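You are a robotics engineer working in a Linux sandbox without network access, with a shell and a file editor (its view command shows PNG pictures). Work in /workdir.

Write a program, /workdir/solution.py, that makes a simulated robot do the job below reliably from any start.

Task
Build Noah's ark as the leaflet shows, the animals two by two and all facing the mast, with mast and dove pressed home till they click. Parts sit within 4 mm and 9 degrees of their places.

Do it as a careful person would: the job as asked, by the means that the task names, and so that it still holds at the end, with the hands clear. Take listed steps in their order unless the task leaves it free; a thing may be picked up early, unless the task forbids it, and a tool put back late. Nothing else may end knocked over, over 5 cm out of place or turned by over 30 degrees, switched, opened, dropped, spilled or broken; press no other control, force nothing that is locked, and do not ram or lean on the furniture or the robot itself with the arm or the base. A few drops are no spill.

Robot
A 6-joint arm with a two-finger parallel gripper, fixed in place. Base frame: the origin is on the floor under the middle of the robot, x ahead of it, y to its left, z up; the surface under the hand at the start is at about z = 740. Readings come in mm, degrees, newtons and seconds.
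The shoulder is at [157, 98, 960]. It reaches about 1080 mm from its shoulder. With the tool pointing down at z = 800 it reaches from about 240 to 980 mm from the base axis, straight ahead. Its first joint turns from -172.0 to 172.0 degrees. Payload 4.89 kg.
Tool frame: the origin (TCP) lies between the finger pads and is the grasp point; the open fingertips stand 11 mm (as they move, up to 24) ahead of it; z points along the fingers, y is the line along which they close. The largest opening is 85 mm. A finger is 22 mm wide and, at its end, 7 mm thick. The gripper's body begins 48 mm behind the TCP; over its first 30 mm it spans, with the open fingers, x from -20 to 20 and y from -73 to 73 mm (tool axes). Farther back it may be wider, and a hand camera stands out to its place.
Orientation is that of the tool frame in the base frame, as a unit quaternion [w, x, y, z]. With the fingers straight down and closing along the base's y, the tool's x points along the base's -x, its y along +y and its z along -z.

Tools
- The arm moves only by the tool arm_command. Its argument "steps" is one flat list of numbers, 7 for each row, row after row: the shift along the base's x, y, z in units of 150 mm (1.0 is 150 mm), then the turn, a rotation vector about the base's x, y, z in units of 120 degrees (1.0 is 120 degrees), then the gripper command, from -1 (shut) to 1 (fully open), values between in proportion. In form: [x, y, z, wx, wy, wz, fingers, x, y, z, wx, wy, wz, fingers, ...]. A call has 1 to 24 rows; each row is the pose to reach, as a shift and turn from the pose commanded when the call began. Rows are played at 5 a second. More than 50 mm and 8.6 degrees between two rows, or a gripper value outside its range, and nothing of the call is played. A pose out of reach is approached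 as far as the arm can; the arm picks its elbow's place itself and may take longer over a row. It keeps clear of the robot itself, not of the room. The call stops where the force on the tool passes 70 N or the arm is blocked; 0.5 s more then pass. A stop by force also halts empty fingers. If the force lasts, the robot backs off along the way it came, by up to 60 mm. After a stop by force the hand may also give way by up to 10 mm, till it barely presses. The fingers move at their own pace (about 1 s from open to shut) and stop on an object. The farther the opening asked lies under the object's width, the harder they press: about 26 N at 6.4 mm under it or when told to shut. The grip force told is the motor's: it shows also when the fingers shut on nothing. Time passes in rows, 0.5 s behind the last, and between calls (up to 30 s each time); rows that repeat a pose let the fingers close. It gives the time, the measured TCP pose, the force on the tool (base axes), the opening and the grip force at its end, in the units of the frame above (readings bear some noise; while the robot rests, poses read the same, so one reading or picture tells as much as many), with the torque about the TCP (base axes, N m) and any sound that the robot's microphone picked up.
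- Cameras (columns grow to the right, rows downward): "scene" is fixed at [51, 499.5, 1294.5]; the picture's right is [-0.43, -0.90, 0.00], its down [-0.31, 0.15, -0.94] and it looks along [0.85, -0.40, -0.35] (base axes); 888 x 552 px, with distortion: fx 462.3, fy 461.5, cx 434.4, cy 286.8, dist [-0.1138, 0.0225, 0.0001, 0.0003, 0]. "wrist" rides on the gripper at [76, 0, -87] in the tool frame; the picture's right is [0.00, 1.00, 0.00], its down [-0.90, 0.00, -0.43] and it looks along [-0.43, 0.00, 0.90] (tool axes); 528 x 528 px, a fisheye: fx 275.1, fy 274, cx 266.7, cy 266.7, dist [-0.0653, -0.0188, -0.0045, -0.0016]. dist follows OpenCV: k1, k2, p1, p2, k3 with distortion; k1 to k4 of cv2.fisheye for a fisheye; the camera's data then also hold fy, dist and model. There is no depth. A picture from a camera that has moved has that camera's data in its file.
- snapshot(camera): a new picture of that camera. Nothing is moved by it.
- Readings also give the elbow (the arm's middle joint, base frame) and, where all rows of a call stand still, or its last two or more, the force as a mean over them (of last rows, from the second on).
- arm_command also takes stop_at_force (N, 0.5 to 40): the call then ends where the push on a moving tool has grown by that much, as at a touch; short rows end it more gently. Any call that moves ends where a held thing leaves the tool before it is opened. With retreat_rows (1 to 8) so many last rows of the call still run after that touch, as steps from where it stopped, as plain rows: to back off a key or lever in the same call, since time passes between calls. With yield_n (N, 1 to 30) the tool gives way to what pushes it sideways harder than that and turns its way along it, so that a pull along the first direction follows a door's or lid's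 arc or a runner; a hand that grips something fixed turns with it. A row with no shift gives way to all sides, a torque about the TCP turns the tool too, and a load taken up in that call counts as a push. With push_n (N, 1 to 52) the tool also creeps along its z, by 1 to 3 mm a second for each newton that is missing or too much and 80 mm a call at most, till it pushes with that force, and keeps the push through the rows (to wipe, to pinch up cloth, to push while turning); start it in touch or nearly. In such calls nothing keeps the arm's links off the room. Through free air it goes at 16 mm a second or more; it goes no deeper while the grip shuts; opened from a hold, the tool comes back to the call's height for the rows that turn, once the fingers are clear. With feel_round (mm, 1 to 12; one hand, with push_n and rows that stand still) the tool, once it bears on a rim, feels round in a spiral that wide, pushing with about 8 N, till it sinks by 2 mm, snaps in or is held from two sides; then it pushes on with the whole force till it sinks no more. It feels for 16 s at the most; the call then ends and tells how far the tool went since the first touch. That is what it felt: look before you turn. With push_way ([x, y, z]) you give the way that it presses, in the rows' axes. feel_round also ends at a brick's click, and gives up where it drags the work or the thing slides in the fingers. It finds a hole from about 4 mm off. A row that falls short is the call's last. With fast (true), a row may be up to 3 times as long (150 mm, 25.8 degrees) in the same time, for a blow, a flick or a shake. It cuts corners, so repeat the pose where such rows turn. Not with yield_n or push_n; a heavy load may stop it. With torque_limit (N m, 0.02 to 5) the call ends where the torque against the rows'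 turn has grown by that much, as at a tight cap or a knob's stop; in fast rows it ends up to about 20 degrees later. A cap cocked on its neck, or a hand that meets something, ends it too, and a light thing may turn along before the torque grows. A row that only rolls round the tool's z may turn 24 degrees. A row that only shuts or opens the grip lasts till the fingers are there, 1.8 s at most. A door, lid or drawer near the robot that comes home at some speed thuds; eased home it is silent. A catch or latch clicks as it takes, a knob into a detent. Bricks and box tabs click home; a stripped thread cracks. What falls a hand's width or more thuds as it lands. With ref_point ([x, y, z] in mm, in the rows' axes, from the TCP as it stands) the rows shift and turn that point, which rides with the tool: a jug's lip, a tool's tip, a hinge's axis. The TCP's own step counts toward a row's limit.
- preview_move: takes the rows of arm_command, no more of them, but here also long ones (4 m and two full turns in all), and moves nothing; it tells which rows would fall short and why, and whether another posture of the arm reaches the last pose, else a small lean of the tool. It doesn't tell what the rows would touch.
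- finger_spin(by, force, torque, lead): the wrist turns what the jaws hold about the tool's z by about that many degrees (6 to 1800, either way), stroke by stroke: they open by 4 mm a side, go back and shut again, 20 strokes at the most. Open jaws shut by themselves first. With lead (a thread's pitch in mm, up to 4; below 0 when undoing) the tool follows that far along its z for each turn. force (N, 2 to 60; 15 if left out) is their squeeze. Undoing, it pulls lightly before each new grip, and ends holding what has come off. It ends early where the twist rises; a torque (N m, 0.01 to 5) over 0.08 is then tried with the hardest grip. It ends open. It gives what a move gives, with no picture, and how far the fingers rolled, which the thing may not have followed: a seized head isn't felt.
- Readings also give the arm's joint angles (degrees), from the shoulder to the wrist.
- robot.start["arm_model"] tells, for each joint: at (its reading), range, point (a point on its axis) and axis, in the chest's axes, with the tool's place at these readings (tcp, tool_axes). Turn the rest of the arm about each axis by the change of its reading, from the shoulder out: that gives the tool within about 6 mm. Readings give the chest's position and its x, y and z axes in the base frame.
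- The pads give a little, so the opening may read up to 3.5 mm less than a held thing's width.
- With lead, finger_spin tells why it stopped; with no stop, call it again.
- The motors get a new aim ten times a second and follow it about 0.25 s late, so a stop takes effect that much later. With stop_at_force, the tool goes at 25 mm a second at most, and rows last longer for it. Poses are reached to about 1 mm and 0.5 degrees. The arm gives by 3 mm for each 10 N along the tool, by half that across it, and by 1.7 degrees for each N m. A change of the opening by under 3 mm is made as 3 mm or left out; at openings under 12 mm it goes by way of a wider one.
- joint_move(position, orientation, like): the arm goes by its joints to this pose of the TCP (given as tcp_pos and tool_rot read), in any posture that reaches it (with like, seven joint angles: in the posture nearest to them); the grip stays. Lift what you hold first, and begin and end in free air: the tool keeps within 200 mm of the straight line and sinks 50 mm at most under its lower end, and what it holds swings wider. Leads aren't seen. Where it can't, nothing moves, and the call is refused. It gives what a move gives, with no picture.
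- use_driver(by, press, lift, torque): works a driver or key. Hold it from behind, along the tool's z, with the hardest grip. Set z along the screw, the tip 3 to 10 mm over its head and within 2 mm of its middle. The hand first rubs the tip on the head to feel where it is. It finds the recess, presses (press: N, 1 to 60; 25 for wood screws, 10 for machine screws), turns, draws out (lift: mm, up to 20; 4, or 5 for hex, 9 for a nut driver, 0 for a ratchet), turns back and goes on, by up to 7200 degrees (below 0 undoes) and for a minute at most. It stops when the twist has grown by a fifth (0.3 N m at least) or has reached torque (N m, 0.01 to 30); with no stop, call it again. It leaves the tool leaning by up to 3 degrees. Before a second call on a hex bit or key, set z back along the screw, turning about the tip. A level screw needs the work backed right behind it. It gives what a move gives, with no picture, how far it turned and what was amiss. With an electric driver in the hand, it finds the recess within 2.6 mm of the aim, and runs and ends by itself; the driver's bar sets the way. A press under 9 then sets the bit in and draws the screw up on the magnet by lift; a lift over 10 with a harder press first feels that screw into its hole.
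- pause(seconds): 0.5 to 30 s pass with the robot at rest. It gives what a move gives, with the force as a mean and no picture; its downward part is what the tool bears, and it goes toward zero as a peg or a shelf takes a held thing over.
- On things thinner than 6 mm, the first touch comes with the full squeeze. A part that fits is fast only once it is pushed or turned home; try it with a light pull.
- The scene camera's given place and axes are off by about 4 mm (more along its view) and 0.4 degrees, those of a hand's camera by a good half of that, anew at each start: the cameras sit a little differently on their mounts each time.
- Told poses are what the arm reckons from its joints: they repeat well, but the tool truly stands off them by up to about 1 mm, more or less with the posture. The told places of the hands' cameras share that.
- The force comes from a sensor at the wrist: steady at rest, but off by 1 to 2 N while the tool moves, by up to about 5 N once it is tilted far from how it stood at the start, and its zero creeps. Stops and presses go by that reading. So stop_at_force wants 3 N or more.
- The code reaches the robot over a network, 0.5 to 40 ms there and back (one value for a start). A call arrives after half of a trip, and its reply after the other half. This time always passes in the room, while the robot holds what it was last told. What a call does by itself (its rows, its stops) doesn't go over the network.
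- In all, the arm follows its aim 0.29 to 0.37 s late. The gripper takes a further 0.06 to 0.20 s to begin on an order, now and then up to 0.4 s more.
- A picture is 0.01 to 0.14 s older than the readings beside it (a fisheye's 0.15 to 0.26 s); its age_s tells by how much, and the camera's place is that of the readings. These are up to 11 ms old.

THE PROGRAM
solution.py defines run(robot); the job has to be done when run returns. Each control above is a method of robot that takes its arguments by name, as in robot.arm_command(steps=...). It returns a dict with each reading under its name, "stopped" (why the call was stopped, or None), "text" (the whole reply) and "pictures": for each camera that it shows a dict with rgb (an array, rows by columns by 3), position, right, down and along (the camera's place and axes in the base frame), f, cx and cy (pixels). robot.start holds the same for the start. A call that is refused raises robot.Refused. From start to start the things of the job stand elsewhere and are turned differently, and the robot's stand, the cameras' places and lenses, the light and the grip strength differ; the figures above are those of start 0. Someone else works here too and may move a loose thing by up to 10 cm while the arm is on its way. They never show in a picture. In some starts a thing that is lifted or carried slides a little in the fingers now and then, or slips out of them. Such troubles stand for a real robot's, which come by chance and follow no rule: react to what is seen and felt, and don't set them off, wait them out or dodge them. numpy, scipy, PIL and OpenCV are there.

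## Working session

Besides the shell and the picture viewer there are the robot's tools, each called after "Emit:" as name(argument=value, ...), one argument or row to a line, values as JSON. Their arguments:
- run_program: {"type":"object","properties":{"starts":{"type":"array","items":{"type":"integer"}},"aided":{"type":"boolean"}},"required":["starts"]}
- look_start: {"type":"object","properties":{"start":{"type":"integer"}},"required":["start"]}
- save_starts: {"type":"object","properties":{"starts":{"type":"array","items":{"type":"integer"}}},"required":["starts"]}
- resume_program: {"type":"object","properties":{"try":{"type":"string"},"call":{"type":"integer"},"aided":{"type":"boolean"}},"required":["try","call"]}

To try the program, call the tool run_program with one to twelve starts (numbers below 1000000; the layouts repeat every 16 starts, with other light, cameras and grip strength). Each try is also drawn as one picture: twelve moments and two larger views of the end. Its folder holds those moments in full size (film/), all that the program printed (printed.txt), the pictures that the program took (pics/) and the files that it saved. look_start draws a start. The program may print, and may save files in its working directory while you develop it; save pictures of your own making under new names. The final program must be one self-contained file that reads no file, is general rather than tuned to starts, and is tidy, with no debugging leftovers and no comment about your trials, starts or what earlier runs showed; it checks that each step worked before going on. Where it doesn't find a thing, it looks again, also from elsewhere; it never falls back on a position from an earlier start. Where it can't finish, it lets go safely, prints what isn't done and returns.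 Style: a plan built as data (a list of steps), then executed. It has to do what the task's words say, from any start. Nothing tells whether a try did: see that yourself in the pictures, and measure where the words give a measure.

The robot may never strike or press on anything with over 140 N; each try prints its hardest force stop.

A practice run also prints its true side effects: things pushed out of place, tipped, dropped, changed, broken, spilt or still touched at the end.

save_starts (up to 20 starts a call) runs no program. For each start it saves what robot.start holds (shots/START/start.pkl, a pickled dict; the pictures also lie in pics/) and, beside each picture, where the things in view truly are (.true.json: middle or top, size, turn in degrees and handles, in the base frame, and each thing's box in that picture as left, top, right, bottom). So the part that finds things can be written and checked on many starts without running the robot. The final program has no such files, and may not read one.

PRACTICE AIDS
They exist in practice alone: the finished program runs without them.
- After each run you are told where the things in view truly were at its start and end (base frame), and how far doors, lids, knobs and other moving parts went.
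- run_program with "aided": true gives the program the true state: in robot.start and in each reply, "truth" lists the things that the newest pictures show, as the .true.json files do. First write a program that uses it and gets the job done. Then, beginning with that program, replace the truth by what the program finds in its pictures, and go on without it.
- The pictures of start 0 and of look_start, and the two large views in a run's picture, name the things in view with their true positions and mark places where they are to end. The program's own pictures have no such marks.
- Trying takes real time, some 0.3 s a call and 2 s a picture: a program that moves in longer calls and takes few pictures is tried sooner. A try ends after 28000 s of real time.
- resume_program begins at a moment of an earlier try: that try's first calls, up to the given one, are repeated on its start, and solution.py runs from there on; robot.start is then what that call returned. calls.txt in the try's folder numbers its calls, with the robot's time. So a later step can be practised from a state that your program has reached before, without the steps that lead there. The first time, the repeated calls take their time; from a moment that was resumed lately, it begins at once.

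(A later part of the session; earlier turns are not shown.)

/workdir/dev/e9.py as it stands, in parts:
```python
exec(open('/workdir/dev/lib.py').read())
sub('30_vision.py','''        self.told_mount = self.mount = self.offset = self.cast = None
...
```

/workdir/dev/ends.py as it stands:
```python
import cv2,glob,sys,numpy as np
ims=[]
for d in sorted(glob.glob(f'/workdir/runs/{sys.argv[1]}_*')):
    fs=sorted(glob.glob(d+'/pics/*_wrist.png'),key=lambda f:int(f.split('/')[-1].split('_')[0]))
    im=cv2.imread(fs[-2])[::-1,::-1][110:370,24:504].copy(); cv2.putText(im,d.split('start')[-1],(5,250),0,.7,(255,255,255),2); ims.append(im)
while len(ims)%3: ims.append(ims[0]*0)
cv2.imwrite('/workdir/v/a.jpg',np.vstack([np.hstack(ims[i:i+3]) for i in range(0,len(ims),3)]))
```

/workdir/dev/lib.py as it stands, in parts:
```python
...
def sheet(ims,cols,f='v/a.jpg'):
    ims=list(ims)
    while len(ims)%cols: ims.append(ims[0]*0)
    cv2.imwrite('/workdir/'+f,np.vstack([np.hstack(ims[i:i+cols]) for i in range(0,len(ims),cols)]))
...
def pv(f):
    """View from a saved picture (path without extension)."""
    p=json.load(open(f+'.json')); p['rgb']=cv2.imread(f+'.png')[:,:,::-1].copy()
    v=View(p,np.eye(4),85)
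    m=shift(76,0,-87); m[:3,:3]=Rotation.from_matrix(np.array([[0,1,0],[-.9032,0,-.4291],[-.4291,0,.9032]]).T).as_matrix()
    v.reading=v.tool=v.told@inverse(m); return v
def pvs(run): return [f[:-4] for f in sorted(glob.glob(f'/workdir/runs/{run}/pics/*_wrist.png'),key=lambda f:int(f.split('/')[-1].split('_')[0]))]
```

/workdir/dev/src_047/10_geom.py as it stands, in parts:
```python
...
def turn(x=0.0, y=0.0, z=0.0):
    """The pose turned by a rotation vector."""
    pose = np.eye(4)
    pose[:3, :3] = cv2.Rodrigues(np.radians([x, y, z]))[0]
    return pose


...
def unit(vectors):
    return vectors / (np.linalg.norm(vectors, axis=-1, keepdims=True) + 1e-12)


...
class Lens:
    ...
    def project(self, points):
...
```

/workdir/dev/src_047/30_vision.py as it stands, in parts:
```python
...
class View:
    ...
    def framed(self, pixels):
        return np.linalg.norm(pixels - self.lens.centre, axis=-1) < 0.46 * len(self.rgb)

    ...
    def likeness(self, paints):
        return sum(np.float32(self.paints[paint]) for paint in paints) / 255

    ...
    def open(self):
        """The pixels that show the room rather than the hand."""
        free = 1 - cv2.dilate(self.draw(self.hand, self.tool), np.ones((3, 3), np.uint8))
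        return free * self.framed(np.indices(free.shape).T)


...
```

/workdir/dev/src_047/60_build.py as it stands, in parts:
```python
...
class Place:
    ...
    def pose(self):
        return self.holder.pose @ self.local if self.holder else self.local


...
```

Emit:
run_program(
  starts=[115,116,117,118,119,120,121,122,123,124,125,126],
  aided=false,
)

```text
start 115: the program ran to its end; ended at 761 s after 428 calls; force stops 0; side effects: none; picture: runs/047_start115/film.png
truly, at the start (base frame, mm): ark hull middle [656.0, 327.0, 763.0], turned -47.0 degrees; cabin gable middle [262.0, 431.0, 782.0], turned -45.0 degrees; cabin wall middle [301.0, 470.0, 764.0], turned -45.0 degrees; cabin gable middle [339.0, 509.0, 782.0], turned -45.0 degrees; cabin wall middle [378.0, 548.0, 764.0], turned -45.0 degrees; cabin roof middle [847.0, 48.0, 766.0], turned -35.0 degrees; wooden sheep middle [279.0, 599.0, 760.0], turned 12.0 degrees; wooden giraffe middle [468.0, 672.0, 782.0], turned -118.0 degrees; wooden lion middle [581.0, 217.0, 764.0], turned 145.0 degrees; wooden elephant middle [648.0, 37.0, 764.0], turned -147.0 degrees; wooden lion middle [390.0, 398.0, 764.0], turned -47.0 degrees; wooden elephant middle [312.0, 339.0, 764.0], turned 54.0 degrees; wooden sheep middle [473.0, 285.0, 760.0], turned -169.0 degrees; wooden giraffe middle [444.0, 212.0, 782.0], turned -67.0 degrees; blue peg doll middle [539.0, 278.0, 767.0], turned 54.0 degrees; purple peg doll middle [618.0, -27.0, 767.0], turned -12.0 degrees
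truly, at the end (base frame, mm): ark hull middle [656.0, 327.0, 763.0], turned -47.0 degrees; cabin wall middle [675.0, 346.0, 805.0], turned -47.0 degrees; cabin gable middle [631.0, 354.0, 813.0], turned 43.0 degrees; cabin wall middle [637.0, 310.0, 805.0], turned -47.0 degrees; cabin roof middle [656.0, 328.0, 844.0], turned 133.0 degrees; wooden sheep middle [580.0, 448.0, 796.0], turned -47.0 degrees; wooden giraffe middle [698.0, 243.0, 818.0], turned -47.0 degrees; wooden lion middle [772.0, 243.0, 800.0], turned -47.0 degrees; wooden elephant middle [577.0, 373.0, 800.0], turned -47.0 degrees; wooden lion middle [732.0, 205.0, 800.0], turned -47.0 degrees; wooden elephant middle [616.0, 410.0, 800.0], turned -47.0 degrees; wooden sheep middle [541.0, 410.0, 796.0], turned -47.0 degrees; wooden giraffe middle [737.0, 279.0, 818.0], turned -47.0 degrees; blue peg doll middle [513.0, 450.0, 803.0], turned -46.0 degrees; purple peg doll middle [544.0, 479.0, 803.0], turned -46.0 degrees; lookout ring middle [783.0, 190.0, 866.0], turned 84.0 degrees
The ark is built.

start 116: the program ran to its end; ended at 958 s after 508 calls; force stops 0; side effects: none; picture: runs/047_start116/film.png
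truly, at the start (base frame, mm): ark hull middle [639.0, 350.0, 763.0], turned -45.0 degrees; cabin gable middle [205.0, 480.0, 782.0], turned -59.0 degrees; cabin wall middle [252.0, 509.0, 764.0], turned -59.0 degrees; cabin gable middle [299.0, 538.0, 782.0], turned -59.0 degrees; cabin wall middle [346.0, 566.0, 764.0], turned -59.0 degrees; cabin roof middle [950.0, 50.0, 766.0], turned -113.0 degrees; wooden sheep middle [469.0, 244.0, 760.0], turned -57.0 degrees; wooden giraffe middle [549.0, 612.0, 782.0], turned -43.0 degrees; wooden lion middle [675.0, 96.0, 764.0], turned -6.0 degrees; wooden elephant middle [391.0, 330.0, 764.0], turned 34.0 degrees; wooden lion middle [446.0, 194.0, 764.0], turned -134.0 degrees; wooden elephant middle [572.0, 257.0, 764.0], turned -60.0 degrees; wooden sheep middle [741.0, -66.0, 760.0], turned 99.0 degrees; wooden giraffe middle [644.0, 159.0, 782.0], turned -67.0 degrees; blue peg doll middle [727.0, -130.0, 767.0], turned -87.0 degrees; purple peg doll middle [783.0, 107.0, 767.0], turned 25.0 degrees
truly, at the end (base frame, mm): ark hull middle [639.0, 350.0, 763.0], turned -45.0 degrees; cabin wall middle [657.0, 369.0, 805.0], turned -45.0 degrees; cabin gable middle [613.0, 376.0, 813.0], turned 45.0 degrees; cabin wall middle [620.0, 332.0, 805.0], turned 135.0 degrees; cabin roof middle [640.0, 349.0, 843.0], turned 135.0 degrees; wooden sheep middle [559.0, 468.0, 796.0], turned -46.0 degrees; wooden giraffe middle [683.0, 267.0, 818.0], turned -45.0 degrees; wooden lion middle [757.0, 269.0, 800.0], turned -45.0 degrees; wooden elephant middle [558.0, 393.0, 800.0], turned -45.0 degrees; wooden lion middle [719.0, 231.0, 800.0], turned -45.0 degrees; wooden elephant middle [597.0, 431.0, 800.0], turned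 -45.0 degrees; wooden sheep middle [520.0, 430.0, 796.0], turned -45.0 degrees; wooden giraffe middle [722.0, 305.0, 818.0], turned -45.0 degrees; blue peg doll middle [492.0, 467.0, 803.0], turned -43.0 degrees; purple peg doll middle [522.0, 497.0, 803.0], turned -45.0 degrees; lookout ring middle [771.0, 218.0, 866.0], turned 147.0 degrees
wall: it is not in the fingers
sheep: it is not in the fingers
sheep: it is not in the fingers
The ark is built.

start 117: the program ran to its end; ended at 756 s after 424 calls; force stops 0; side effects: none; picture: runs/047_start117/film.png
truly, at the start (base frame, mm): ark hull middle [754.0, 369.0, 763.0], turned -43.0 degrees; cabin gable middle [345.0, 428.0, 782.0], turned -45.0 degrees; cabin wall middle [383.0, 467.0, 764.0], turned -45.0 degrees; cabin gable middle [422.0, 506.0, 782.0], turned -45.0 degrees; cabin wall middle [461.0, 545.0, 764.0], turned -45.0 degrees; cabin roof middle [978.0, 147.0, 766.0], turned -36.0 degrees; wooden sheep middle [616.0, 252.0, 760.0], turned 92.0 degrees; wooden giraffe middle [586.0, 588.0, 782.0], turned 111.0 degrees; wooden lion middle [494.0, 412.0, 764.0], turned -3.0 degrees; wooden elephant middle [528.0, 254.0, 764.0], turned 32.0 degrees; wooden lion middle [670.0, 279.0, 764.0], turned -45.0 degrees; wooden elephant middle [700.0, 175.0, 764.0], turned -149.0 degrees; wooden sheep middle [887.0, -113.0, 760.0], turned -43.0 degrees; wooden giraffe middle [749.0, 127.0, 782.0], turned -24.0 degrees; blue peg doll middle [696.0, 114.0, 767.0], turned -113.0 degrees; purple peg doll middle [834.0, 128.0, 767.0], turned -6.0 degrees
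truly, at the end (base frame, mm): ark hull middle [753.0, 368.0, 763.0], turned -43.0 degrees; cabin wall middle [770.0, 388.0, 805.0], turned -42.0 degrees; cabin gable middle [727.0, 393.0, 813.0], turned 48.0 degrees; cabin wall middle [736.0, 349.0, 805.0], turned -42.0 degrees; cabin roof middle [754.0, 368.0, 843.0], turned 138.0 degrees; wooden sheep middle [632.0, 442.0, 796.0], turned -43.0 degrees; wooden giraffe middle [802.0, 287.0, 818.0], turned -43.0 degrees; wooden lion middle [875.0, 293.0, 800.0], turned -43.0 degrees; wooden elephant middle [707.0, 447.0, 800.0], turned -42.0 degrees; wooden lion middle [839.0, 253.0, 800.0], turned -42.0 degrees; wooden elephant middle [670.0, 407.0, 800.0], turned -42.0 degrees; wooden sheep middle [669.0, 483.0, 796.0], turned -43.0 degrees; wooden giraffe middle [838.0, 326.0, 818.0], turned -43.0 degrees; blue peg doll middle [601.0, 478.0, 803.0], turned -41.0 degrees; purple peg doll middle [630.0, 510.0, 803.0], turned -43.0 degrees; lookout ring middle [891.0, 242.0, 866.0], turned 121.0 degrees
The ark is built.

start 118: the program ran to its end; ended at 815 s after 456 calls; force stops 0; side effects: none; picture: runs/047_start118/film.png
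truly, at the start (base frame, mm): ark hull middle [714.0, 467.0, 763.0], turned -45.0 degrees; cabin gable middle [338.0, 627.0, 782.0], turned -46.0 degrees; cabin wall middle [378.0, 665.0, 764.0], turned -46.0 degrees; cabin gable middle [417.0, 703.0, 782.0], turned -46.0 degrees; cabin wall middle [457.0, 741.0, 764.0], turned -46.0 degrees; cabin roof middle [1051.0, 141.0, 766.0], turned 156.0 degrees; wooden sheep middle [690.0, 659.0, 760.0], turned 76.0 degrees; wooden giraffe middle [499.0, 490.0, 782.0], turned 155.0 degrees; wooden lion middle [689.0, 202.0, 764.0], turned -39.0 degrees; wooden elephant middle [593.0, 333.0, 764.0], turned -49.0 degrees; wooden lion middle [613.0, 388.0, 764.0], turned 79.0 degrees; wooden elephant middle [933.0, 277.0, 764.0], turned -95.0 degrees; wooden sheep middle [651.0, 294.0, 760.0], turned 25.0 degrees; wooden giraffe middle [718.0, 254.0, 782.0], turned 173.0 degrees; blue peg doll middle [770.0, 131.0, 767.0], turned -54.0 degrees; purple peg doll middle [890.0, 208.0, 767.0], turned 130.0 degrees
truly, at the end (base frame, mm): ark hull middle [714.0, 467.0, 763.0], turned -45.0 degrees; cabin wall middle [731.0, 485.0, 805.0], turned -45.0 degrees; cabin gable middle [688.0, 492.0, 813.0], turned 45.0 degrees; cabin wall middle [695.0, 448.0, 805.0], turned -45.0 degrees; cabin roof middle [714.0, 466.0, 843.0], turned -45.0 degrees; wooden sheep middle [595.0, 547.0, 796.0], turned -45.0 degrees; wooden giraffe middle [758.0, 384.0, 818.0], turned -44.0 degrees; wooden lion middle [832.0, 387.0, 800.0], turned -45.0 degrees; wooden elephant middle [671.0, 548.0, 800.0], turned -45.0 degrees; wooden lion middle [794.0, 348.0, 800.0], turned -45.0 degrees; wooden elephant middle [632.0, 509.0, 800.0], turned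 -45.0 degrees; wooden sheep middle [634.0, 584.0, 796.0], turned -45.0 degrees; wooden giraffe middle [796.0, 422.0, 818.0], turned -45.0 degrees; blue peg doll middle [566.0, 583.0, 803.0], turned -46.0 degrees; purple peg doll middle [595.0, 613.0, 803.0], turned -45.0 degrees; lookout ring middle [845.0, 334.0, 866.0], turned 127.0 degrees
The ark is built.

start 119: the program ran to its end; ended at 812 s after 438 calls; force stops 0; side effects: none; picture: runs/047_start119/film.png
truly, at the start (base frame, mm): ark hull middle [679.0, 291.0, 763.0], turned -45.0 degrees; cabin gable middle [278.0, 451.0, 782.0], turned -53.0 degrees; cabin wall middle [322.0, 483.0, 764.0], turned -53.0 degrees; cabin gable middle [366.0, 516.0, 782.0], turned -53.0 degrees; cabin wall middle [410.0, 549.0, 764.0], turned -53.0 degrees; cabin roof middle [1017.0, -18.0, 766.0], turned -50.0 degrees; wooden sheep middle [422.0, 232.0, 760.0], turned -84.0 degrees; wooden giraffe middle [396.0, 371.0, 782.0], turned 147.0 degrees; wooden lion middle [499.0, 265.0, 764.0], turned -142.0 degrees; wooden elephant middle [547.0, 120.0, 764.0], turned -82.0 degrees; wooden lion middle [579.0, 229.0, 764.0], turned 14.0 degrees; wooden elephant middle [714.0, 74.0, 764.0], turned -10.0 degrees; wooden sheep middle [616.0, 66.0, 760.0], turned 147.0 degrees; wooden giraffe middle [678.0, 9.0, 782.0], turned -179.0 degrees; blue peg doll middle [885.0, -161.0, 767.0], turned 28.0 degrees; purple peg doll middle [803.0, -183.0, 767.0], turned 72.0 degrees
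truly, at the end (base frame, mm): ark hull middle [679.0, 291.0, 763.0], turned -45.0 degrees; cabin wall middle [697.0, 310.0, 805.0], turned -45.0 degrees; cabin gable middle [653.0, 317.0, 813.0], turned 45.0 degrees; cabin wall middle [661.0, 272.0, 805.0], turned -45.0 degrees; cabin roof middle [679.0, 291.0, 843.0], turned 135.0 degrees; wooden sheep middle [599.0, 408.0, 796.0], turned -45.0 degrees; wooden giraffe middle [762.0, 245.0, 818.0], turned -45.0 degrees; wooden lion middle [798.0, 210.0, 800.0], turned -45.0 degrees; wooden elephant middle [598.0, 334.0, 800.0], turned -45.0 degrees; wooden lion middle [760.0, 172.0, 800.0], turned -45.0 degrees; wooden elephant middle [636.0, 371.0, 800.0], turned -45.0 degrees; wooden sheep middle [561.0, 371.0, 796.0], turned -45.0 degrees; wooden giraffe middle [723.0, 208.0, 818.0], turned -45.0 degrees; blue peg doll middle [532.0, 409.0, 803.0], turned -45.0 degrees; purple peg doll middle [561.0, 438.0, 803.0], turned -46.0 degrees; lookout ring middle [811.0, 159.0, 866.0], turned -10.0 degrees
The ark is built.

start 120: the program ran to its end; ended at 769 s after 427 calls; force stops 0; side effects: none; picture: runs/047_start120/film.png
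truly, at the start (base frame, mm): ark hull middle [794.0, -65.0, 763.0], turned -90.0 degrees; cabin gable middle [640.0, 267.0, 782.0], turned -72.0 degrees; cabin wall middle [692.0, 284.0, 764.0], turned -72.0 degrees; cabin gable middle [744.0, 301.0, 782.0], turned -72.0 degrees; cabin wall middle [797.0, 318.0, 764.0], turned -72.0 degrees; cabin roof middle [800.0, -386.0, 766.0], turned -52.0 degrees; wooden sheep middle [613.0, -65.0, 760.0], turned 71.0 degrees; wooden giraffe middle [547.0, 93.0, 782.0], turned -133.0 degrees; wooden lion middle [649.0, 32.0, 764.0], turned -44.0 degrees; wooden elephant middle [906.0, 91.0, 764.0], turned 25.0 degrees; wooden lion middle [668.0, -292.0, 764.0], turned 5.0 degrees; wooden elephant middle [621.0, -222.0, 764.0], turned 128.0 degrees; wooden sheep middle [573.0, -161.0, 760.0], turned -148.0 degrees; wooden giraffe middle [628.0, 90.0, 782.0], turned 132.0 degrees; blue peg doll middle [788.0, -493.0, 767.0], turned -50.0 degrees; purple peg doll middle [530.0, -335.0, 767.0], turned -176.0 degrees
truly, at the end (base frame, mm): ark hull middle [794.0, -65.0, 763.0], turned -90.0 degrees; cabin gable middle [793.0, -100.0, 813.0], turned 0.0 degrees; cabin wall middle [819.0, -64.0, 805.0], turned -90.0 degrees; cabin gable middle [794.0, -28.0, 813.0], turned 0.0 degrees; cabin wall middle [768.0, -64.0, 805.0], turned -91.0 degrees; cabin roof middle [794.0, -65.0, 844.0], turned 90.0 degrees; wooden sheep middle [768.0, 76.0, 796.0], turned -90.0 degrees; wooden giraffe middle [767.0, -155.0, 818.0], turned -90.0 degrees; wooden lion middle [819.0, -206.0, 800.0], turned -90.0 degrees; wooden elephant middle [767.0, 23.0, 800.0], turned -91.0 degrees; wooden lion middle [766.0, -205.0, 800.0], turned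 -91.0 degrees; wooden elephant middle [822.0, 23.0, 800.0], turned -91.0 degrees; wooden sheep middle [822.0, 75.0, 796.0], turned -90.0 degrees; wooden giraffe middle [820.0, -155.0, 818.0], turned -91.0 degrees; blue peg doll middle [774.0, 122.0, 803.0], turned -88.0 degrees; purple peg doll middle [816.0, 123.0, 803.0], turned -91.0 degrees
ring: it is not where it was seen
The ark is built.

start 121: the program ran to its end; ended at 814 s after 450 calls; force stops 0; side effects: none; picture: runs/047_start121/film.png
truly, at the start (base frame, mm): ark hull middle [843.0, 63.0, 763.0], turned -87.0 degrees; cabin gable middle [687.0, 392.0, 782.0], turned -87.0 degrees; cabin wall middle [742.0, 395.0, 764.0], turned -87.0 degrees; cabin gable middle [797.0, 398.0, 782.0], turned -87.0 degrees; cabin wall middle [852.0, 402.0, 764.0], turned -87.0 degrees; cabin roof middle [856.0, -243.0, 766.0], turned -92.0 degrees; wooden sheep middle [697.0, 116.0, 760.0], turned -80.0 degrees; wooden giraffe middle [953.0, 229.0, 782.0], turned 82.0 degrees; wooden lion middle [615.0, -146.0, 764.0], turned -64.0 degrees; wooden elephant middle [711.0, 16.0, 764.0], turned -103.0 degrees; wooden lion middle [595.0, 264.0, 764.0], turned -103.0 degrees; wooden elephant middle [651.0, 129.0, 764.0], turned -87.0 degrees; wooden sheep middle [599.0, 90.0, 760.0], turned 172.0 degrees; wooden giraffe middle [710.0, 189.0, 782.0], turned -107.0 degrees; blue peg doll middle [697.0, -223.0, 767.0], turned 89.0 degrees; purple peg doll middle [690.0, -60.0, 767.0], turned 29.0 degrees
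truly, at the end (base frame, mm): ark hull middle [842.0, 63.0, 763.0], turned -87.0 degrees; cabin gable middle [845.0, 27.0, 813.0], turned 4.0 degrees; cabin wall middle [869.0, 65.0, 805.0], turned -87.0 degrees; cabin gable middle [840.0, 99.0, 813.0], turned 4.0 degrees; cabin wall middle [816.0, 62.0, 805.0], turned -86.0 degrees; cabin roof middle [843.0, 63.0, 843.0], turned 94.0 degrees; wooden sheep middle [861.0, 204.0, 796.0], turned -87.0 degrees; wooden giraffe middle [875.0, -25.0, 818.0], turned -87.0 degrees; wooden lion middle [824.0, -79.0, 800.0], turned -87.0 degrees; wooden elephant middle [864.0, 152.0, 800.0], turned -86.0 degrees; wooden lion middle [878.0, -77.0, 800.0], turned -86.0 degrees; wooden elephant middle [810.0, 149.0, 800.0], turned -86.0 degrees; wooden sheep middle [807.0, 200.0, 796.0], turned -87.0 degrees; wooden giraffe middle [820.0, -28.0, 818.0], turned -87.0 degrees; blue peg doll middle [810.0, 248.0, 803.0], turned -87.0 degrees; purple peg doll middle [853.0, 251.0, 803.0], turned -87.0 degrees
The ark is built.

start 122: the program ran to its end; ended at 706 s after 404 calls; force stops 0; side effects: none; picture: runs/047_start122/film.png
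truly, at the start (base frame, mm): ark hull middle [714.0, 255.0, 763.0], turned -45.0 degrees; cabin gable middle [388.0, 438.0, 782.0], turned -42.0 degrees; cabin wall middle [425.0, 479.0, 764.0], turned -42.0 degrees; cabin gable middle [462.0, 520.0, 782.0], turned -42.0 degrees; cabin wall middle [499.0, 561.0, 764.0], turned -42.0 degrees; cabin roof middle [972.0, -6.0, 766.0], turned 39.0 degrees; wooden sheep middle [385.0, 282.0, 760.0], turned -108.0 degrees; wooden giraffe middle [352.0, 326.0, 782.0], turned 152.0 degrees; wooden lion middle [765.0, -58.0, 764.0], turned 94.0 degrees; wooden elephant middle [471.0, 310.0, 764.0], turned 154.0 degrees; wooden lion middle [626.0, 145.0, 764.0], turned 24.0 degrees; wooden elephant middle [531.0, 198.0, 764.0], turned 47.0 degrees; wooden sheep middle [668.0, 25.0, 760.0], turned 24.0 degrees; wooden giraffe middle [739.0, -154.0, 782.0], turned -34.0 degrees; blue peg doll middle [701.0, 63.0, 767.0], turned -60.0 degrees; purple peg doll middle [820.0, -192.0, 767.0], turned 143.0 degrees
truly, at the end (base frame, mm): ark hull middle [714.0, 255.0, 763.0], turned -45.0 degrees; cabin wall middle [732.0, 273.0, 805.0], turned -45.0 degrees; cabin gable middle [689.0, 280.0, 813.0], turned 46.0 degrees; cabin wall middle [697.0, 236.0, 805.0], turned -45.0 degrees; cabin roof middle [713.0, 256.0, 844.0], turned -45.0 degrees; wooden sheep middle [596.0, 335.0, 796.0], turned -45.0 degrees; wooden giraffe middle [797.0, 210.0, 818.0], turned -45.0 degrees; wooden lion middle [794.0, 136.0, 800.0], turned -45.0 degrees; wooden elephant middle [633.0, 297.0, 800.0], turned -45.0 degrees; wooden lion middle [833.0, 174.0, 800.0], turned -45.0 degrees; wooden elephant middle [671.0, 335.0, 800.0], turned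 -45.0 degrees; wooden sheep middle [634.0, 373.0, 796.0], turned -45.0 degrees; wooden giraffe middle [759.0, 172.0, 818.0], turned -45.0 degrees; blue peg doll middle [566.0, 371.0, 803.0], turned -45.0 degrees; purple peg doll middle [596.0, 402.0, 803.0], turned -46.0 degrees; lookout ring middle [846.0, 123.0, 866.0], turned 120.0 degrees
The ark is built.

start 123: the program ran to its end; ended at 725 s after 405 calls; force stops 0; side effects: none; picture: runs/047_start123/film.png
truly, at the start (base frame, mm): ark hull middle [660.0, 394.0, 763.0], turned -47.0 degrees; cabin gable middle [239.0, 544.0, 782.0], turned -53.0 degrees; cabin wall middle [283.0, 577.0, 764.0], turned -53.0 degrees; cabin gable middle [327.0, 610.0, 782.0], turned -53.0 degrees; cabin wall middle [371.0, 643.0, 764.0], turned -53.0 degrees; cabin roof middle [873.0, 140.0, 766.0], turned 132.0 degrees; wooden sheep middle [642.0, 197.0, 760.0], turned -144.0 degrees; wooden giraffe middle [495.0, 389.0, 782.0], turned -34.0 degrees; wooden lion middle [377.0, 385.0, 764.0], turned 49.0 degrees; wooden elephant middle [414.0, 347.0, 764.0], turned 12.0 degrees; wooden lion middle [497.0, 272.0, 764.0], turned 8.0 degrees; wooden elephant middle [374.0, 293.0, 764.0], turned 108.0 degrees; wooden sheep middle [572.0, 236.0, 760.0], turned 39.0 degrees; wooden giraffe middle [637.0, 111.0, 782.0], turned -151.0 degrees; blue peg doll middle [810.0, 12.0, 767.0], turned -123.0 degrees; purple peg doll middle [950.0, 34.0, 767.0], turned -130.0 degrees
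truly, at the end (base frame, mm): ark hull middle [659.0, 393.0, 763.0], turned -47.0 degrees; cabin gable middle [683.0, 367.0, 813.0], turned 43.0 degrees; cabin wall middle [677.0, 411.0, 805.0], turned -47.0 degrees; cabin gable middle [634.0, 420.0, 813.0], turned 43.0 degrees; cabin wall middle [639.0, 376.0, 805.0], turned -47.0 degrees; cabin roof middle [660.0, 392.0, 843.0], turned -47.0 degrees; wooden sheep middle [583.0, 514.0, 796.0], turned -47.0 degrees; wooden giraffe middle [740.0, 346.0, 818.0], turned -47.0 degrees; wooden lion middle [774.0, 308.0, 800.0], turned -47.0 degrees; wooden elephant middle [619.0, 476.0, 800.0], turned -47.0 degrees; wooden lion middle [735.0, 272.0, 800.0], turned -47.0 degrees; wooden elephant middle [580.0, 440.0, 800.0], turned -47.0 degrees; wooden sheep middle [544.0, 477.0, 796.0], turned -47.0 degrees; wooden giraffe middle [700.0, 309.0, 818.0], turned -47.0 degrees; blue peg doll middle [516.0, 515.0, 803.0], turned -47.0 degrees; purple peg doll middle [547.0, 545.0, 803.0], turned -48.0 degrees
The ark is built.

start 124: the program ran to its end; ended at 825 s after 452 calls; force stops 0; side effects: none; picture: runs/047_start124/film.png
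truly, at the start (base frame, mm): ark hull middle [650.0, 359.0, 763.0], turned -46.0 degrees; cabin gable middle [265.0, 547.0, 782.0], turned -68.0 degrees; cabin wall middle [316.0, 567.0, 764.0], turned -68.0 degrees; cabin gable middle [367.0, 588.0, 782.0], turned -68.0 degrees; cabin wall middle [418.0, 608.0, 764.0], turned -68.0 degrees; cabin roof middle [922.0, 165.0, 766.0], turned -23.0 degrees; wooden sheep middle [381.0, 379.0, 760.0], turned -129.0 degrees; wooden giraffe middle [491.0, 216.0, 782.0], turned 149.0 degrees; wooden lion middle [459.0, 377.0, 764.0], turned 85.0 degrees; wooden elephant middle [504.0, 311.0, 764.0], turned 88.0 degrees; wooden lion middle [683.0, 14.0, 764.0], turned 29.0 degrees; wooden elephant middle [540.0, 256.0, 764.0], turned 143.0 degrees; wooden sheep middle [698.0, 137.0, 760.0], turned 132.0 degrees; wooden giraffe middle [989.0, -25.0, 782.0], turned 128.0 degrees; blue peg doll middle [760.0, 46.0, 767.0], turned 100.0 degrees; purple peg doll middle [852.0, 82.0, 767.0], turned -63.0 degrees
truly, at the end (base frame, mm): ark hull middle [650.0, 359.0, 763.0], turned -46.0 degrees; cabin wall middle [668.0, 377.0, 805.0], turned -46.0 degrees; cabin gable middle [624.0, 385.0, 813.0], turned 44.0 degrees; cabin wall middle [630.0, 341.0, 805.0], turned -46.0 degrees; cabin roof middle [650.0, 358.0, 843.0], turned 134.0 degrees; wooden sheep middle [533.0, 440.0, 796.0], turned -46.0 degrees; wooden giraffe middle [693.0, 275.0, 818.0], turned -46.0 degrees; wooden lion middle [766.0, 276.0, 800.0], turned -46.0 degrees; wooden elephant middle [569.0, 403.0, 800.0], turned -46.0 degrees; wooden lion middle [728.0, 239.0, 800.0], turned -46.0 degrees; wooden elephant middle [608.0, 440.0, 800.0], turned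 -46.0 degrees; wooden sheep middle [571.0, 478.0, 796.0], turned -46.0 degrees; wooden giraffe middle [731.0, 312.0, 818.0], turned -46.0 degrees; blue peg doll middle [504.0, 479.0, 803.0], turned -46.0 degrees; purple peg doll middle [534.0, 508.0, 803.0], turned -46.0 degrees; lookout ring middle [780.0, 225.0, 866.0], turned -11.0 degrees
The ark is built.

start 125: the program ran to its end; ended at 855 s after 465 calls; force stops 0; side effects: none; picture: runs/047_start125/film.png
truly, at the start (base frame, mm): ark hull middle [792.0, 399.0, 763.0], turned -46.0 degrees; cabin gable middle [386.0, 537.0, 782.0], turned -47.0 degrees; cabin wall middle [426.0, 574.0, 764.0], turned -47.0 degrees; cabin gable middle [466.0, 612.0, 782.0], turned -47.0 degrees; cabin wall middle [506.0, 649.0, 764.0], turned -47.0 degrees; cabin roof middle [1102.0, 58.0, 766.0], turned 5.0 degrees; wooden sheep middle [566.0, 267.0, 760.0], turned -54.0 degrees; wooden giraffe middle [626.0, 332.0, 782.0], turned -108.0 degrees; wooden lion middle [757.0, 258.0, 764.0], turned -60.0 degrees; wooden elephant middle [707.0, 141.0, 764.0], turned 137.0 degrees; wooden lion middle [651.0, 216.0, 764.0], turned 98.0 degrees; wooden elephant middle [687.0, 268.0, 764.0], turned 34.0 degrees; wooden sheep middle [591.0, 445.0, 760.0], turned 113.0 degrees; wooden giraffe middle [815.0, 82.0, 782.0], turned -24.0 degrees; blue peg doll middle [959.0, 184.0, 767.0], turned -171.0 degrees; purple peg doll middle [914.0, 103.0, 767.0], turned 0.0 degrees
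truly, at the end (base frame, mm): ark hull middle [792.0, 399.0, 763.0], turned -46.0 degrees; cabin wall middle [810.0, 417.0, 806.0], turned -46.0 degrees; cabin gable middle [766.0, 425.0, 813.0], turned 44.0 degrees; cabin wall middle [773.0, 381.0, 805.0], turned 134.0 degrees; cabin roof middle [792.0, 398.0, 844.0], turned -46.0 degrees; wooden sheep middle [714.0, 519.0, 796.0], turned -47.0 degrees; wooden giraffe middle [873.0, 352.0, 818.0], turned -46.0 degrees; wooden lion middle [909.0, 315.0, 800.0], turned -46.0 degrees; wooden elephant middle [711.0, 443.0, 800.0], turned -46.0 degrees; wooden lion middle [870.0, 279.0, 800.0], turned -46.0 degrees; wooden elephant middle [751.0, 480.0, 800.0], turned -46.0 degrees; wooden sheep middle [675.0, 481.0, 796.0], turned -46.0 degrees; wooden giraffe middle [835.0, 314.0, 818.0], turned -47.0 degrees; blue peg doll middle [648.0, 519.0, 803.0], turned -46.0 degrees; purple peg doll middle [677.0, 549.0, 803.0], turned -47.0 degrees; lookout ring middle [921.0, 263.0, 866.0], turned 158.0 degrees
wall: it is not in the fingers
wall: it is not in the fingers
The ark is built.

start 126: the program ran to its end; ended at 755 s after 430 calls; force stops 0; side effects: none; picture: runs/047_start126/film.png
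truly, at the start (base frame, mm): ark hull middle [700.0, 343.0, 763.0], turned -48.0 degrees; cabin gable middle [374.0, 489.0, 782.0], turned -30.0 degrees; cabin wall middle [401.0, 537.0, 764.0], turned -30.0 degrees; cabin gable middle [428.0, 584.0, 782.0], turned -30.0 degrees; cabin wall middle [456.0, 632.0, 764.0], turned -30.0 degrees; cabin roof middle [1029.0, 60.0, 766.0], turned 60.0 degrees; wooden sheep middle [584.0, 258.0, 760.0], turned 104.0 degrees; wooden giraffe middle [500.0, 348.0, 782.0], turned 102.0 degrees; wooden lion middle [536.0, 195.0, 764.0], turned -164.0 degrees; wooden elephant middle [338.0, 374.0, 764.0], turned -52.0 degrees; wooden lion middle [825.0, -114.0, 764.0], turned -55.0 degrees; wooden elephant middle [700.0, 160.0, 764.0], turned 5.0 degrees; wooden sheep middle [649.0, 221.0, 760.0], turned -180.0 degrees; wooden giraffe middle [762.0, 77.0, 782.0], turned 92.0 degrees; blue peg doll middle [618.0, 52.0, 767.0], turned 76.0 degrees; purple peg doll middle [905.0, -97.0, 767.0], turned -21.0 degrees
truly, at the end (base frame, mm): ark hull middle [700.0, 342.0, 763.0], turned -48.0 degrees; cabin gable middle [724.0, 316.0, 813.0], turned 42.0 degrees; cabin wall middle [718.0, 360.0, 805.0], turned -48.0 degrees; cabin gable middle [675.0, 369.0, 813.0], turned 42.0 degrees; cabin wall middle [681.0, 325.0, 805.0], turned -48.0 degrees; cabin roof middle [699.0, 343.0, 843.0], turned -48.0 degrees; wooden sheep middle [586.0, 428.0, 796.0], turned -48.0 degrees; wooden giraffe middle [740.0, 258.0, 818.0], turned -48.0 degrees; wooden lion middle [774.0, 219.0, 800.0], turned -48.0 degrees; wooden elephant middle [620.0, 389.0, 800.0], turned -48.0 degrees; wooden lion middle [814.0, 256.0, 800.0], turned -48.0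 degrees; wooden elephant middle [661.0, 426.0, 800.0], turned -48.0 degrees; wooden sheep middle [626.0, 463.0, 796.0], turned -48.0 degrees; wooden giraffe middle [781.0, 294.0, 818.0], turned -48.0 degrees; blue peg doll middle [558.0, 466.0, 803.0], turned -47.0 degrees; purple peg doll middle [589.0, 495.0, 803.0], turned -48.0 degrees
The ark is built.
```

```bash
cd /workdir && python dev/ends.py 047 && cmp solution.py runs/047_start126/solution.py && echo same
```

```text
same
```

View /workdir/v/a.jpg

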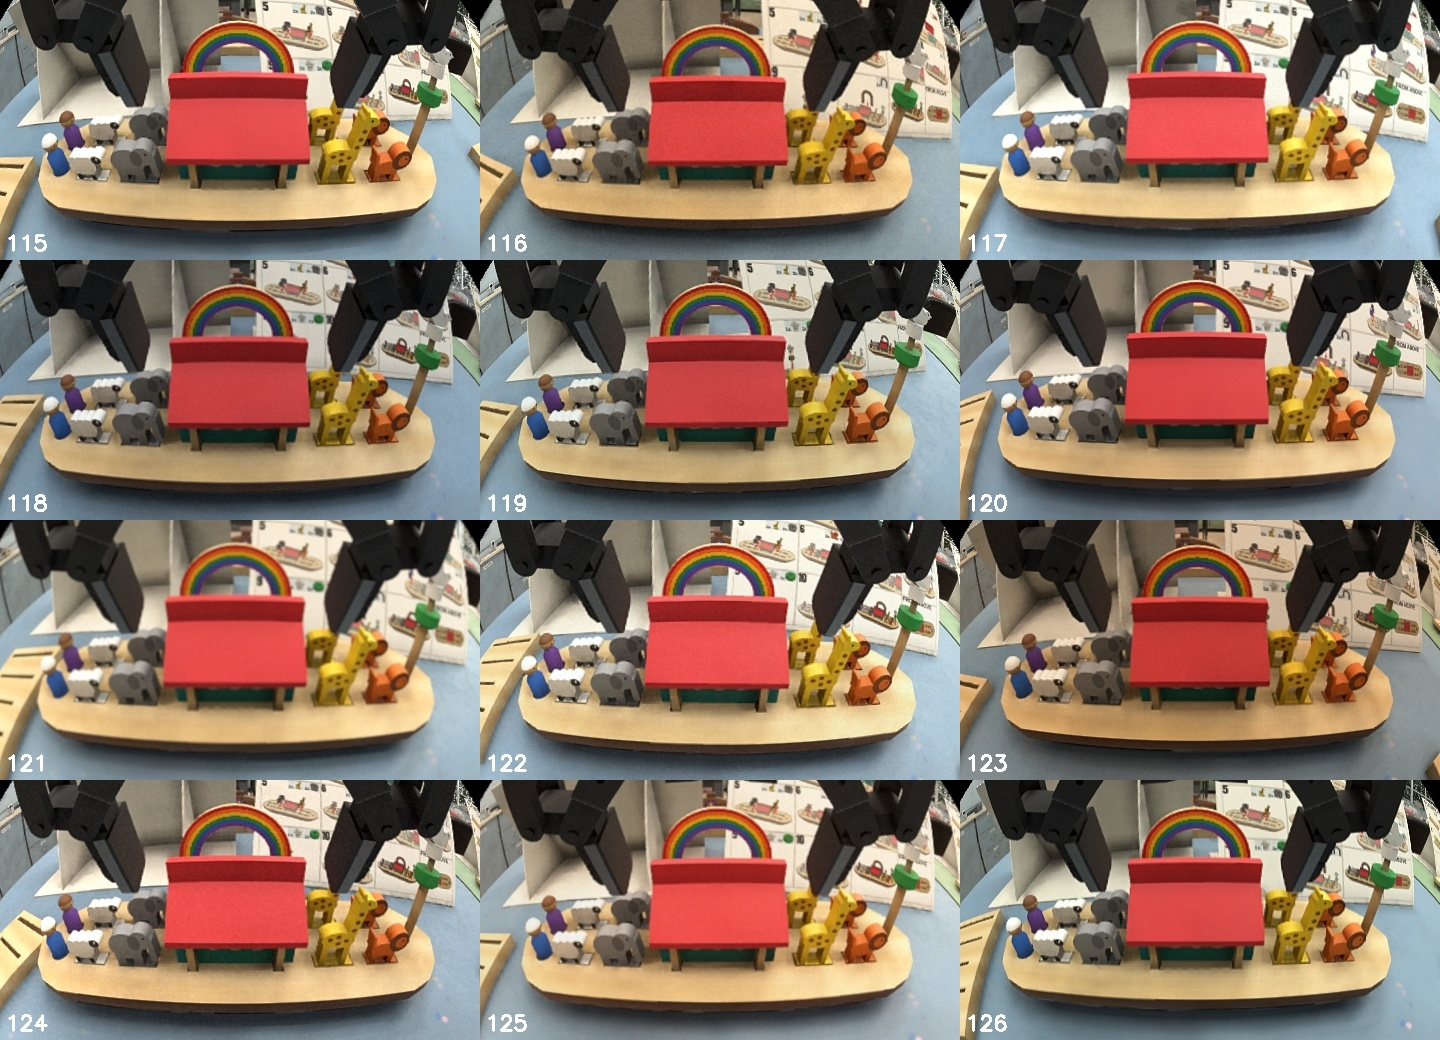

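```bash
cd /workdir && cat > dev/t46.py <<'E'
exec(open('/workdir/dev/lib.py').read())
ims=[]
for run,P,yaw in (('047_start116',(620,332,812),-45),('047_start125',(773,381,812),-46),('047_start124',(630,341,812),-46)):
    P=np.array(P,float); n=turn(z=yaw)[:3,:3]@[0,-1,0]; c=[]
    for f in pvs(run)[8:45]:
        v=pv(f); q=v.project(P); d=v.pose[:3,3]-P
        if v.framed(q):
            q=q.astype(int); t=v.likeness(['teal'])[q[1]-14:q[1]+14,q[0]-35:q[0]+35].sum(); c.append((t*max(0,unit(d)@n),f,q))
    for _,f,q in sorted(c,key=lambda a:-a[0])[:2]:
        q=q.clip(70,458); im=cv2.resize(cv2.imread(f+'.png')[q[1]-50:q[1]+50,q[0]-70:q[0]+70][::-1,::-1],None,fx=3,fy=3,interpolation=cv2.INTER_CUBIC); cv2.putText(im,run[-3:],(5,25),0,.7,(255,255,255),2); ims.append(im)
sheet(ims[::2]+ims[1::2],3)
E
timeout 200 python dev/t46.py
```

```text
(no output)
```

View /workdir/v/a.jpg

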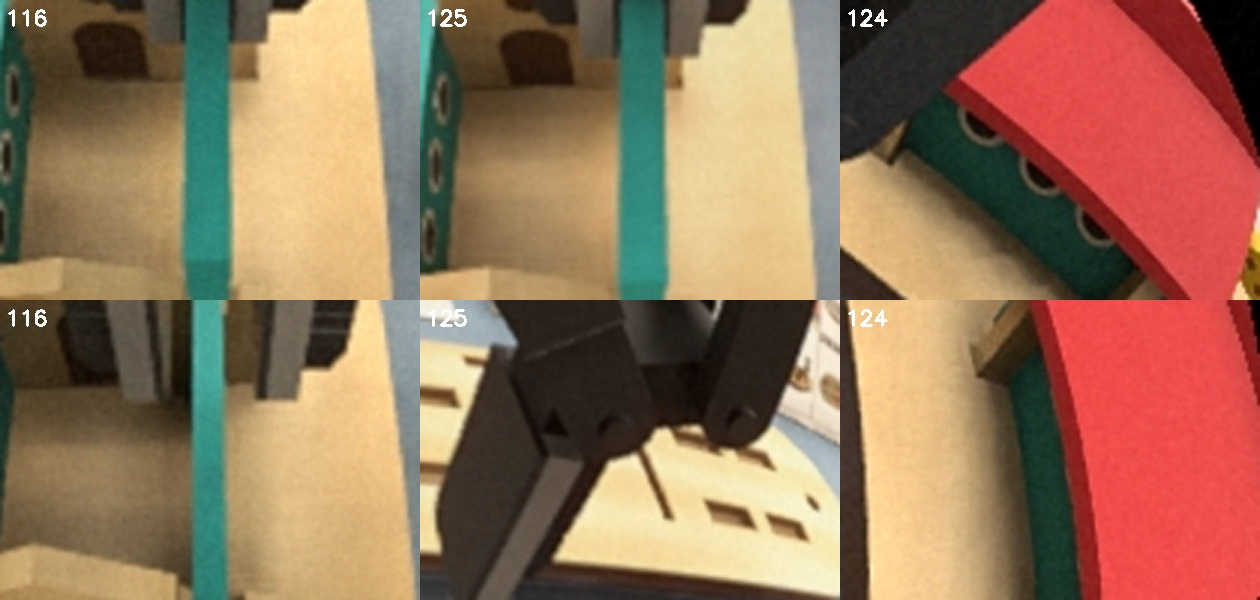

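```bash
cd /workdir && cat > dev/t47.py <<'E'
exec(open('/workdir/dev/lib.py').read())
ims=[]
for run in ('047_start116','047_start125','047_start124'):
    im=cv2.imread(pvs(run)[-2]+'.png')[::-1,::-1][250:310,185:340]
    im=cv2.resize(np.uint8((im/255.)**0.6*255),None,fx=5,fy=5,interpolation=cv2.INTER_CUBIC); cv2.putText(im,run[-3:],(5,25),0,.7,(255,255,255),2); ims.append(im)
sheet(ims,1)
E
timeout 200 python dev/t47.py; cmp solution.py dev/final_047.py && echo final in place
```

```text
final in place
```

View /workdir/v/a.jpg

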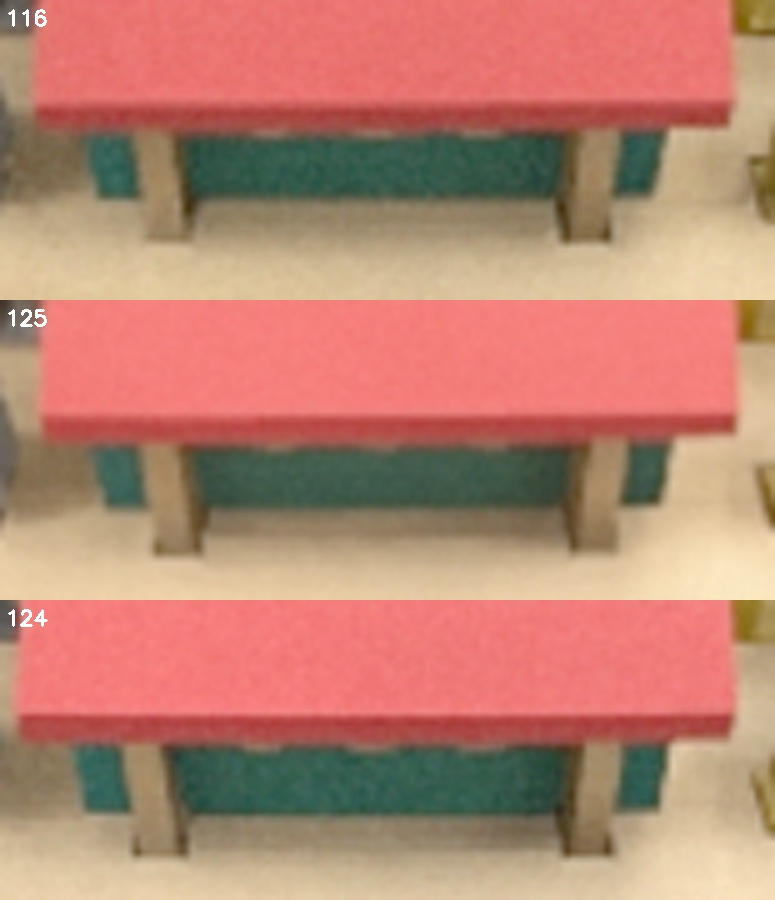

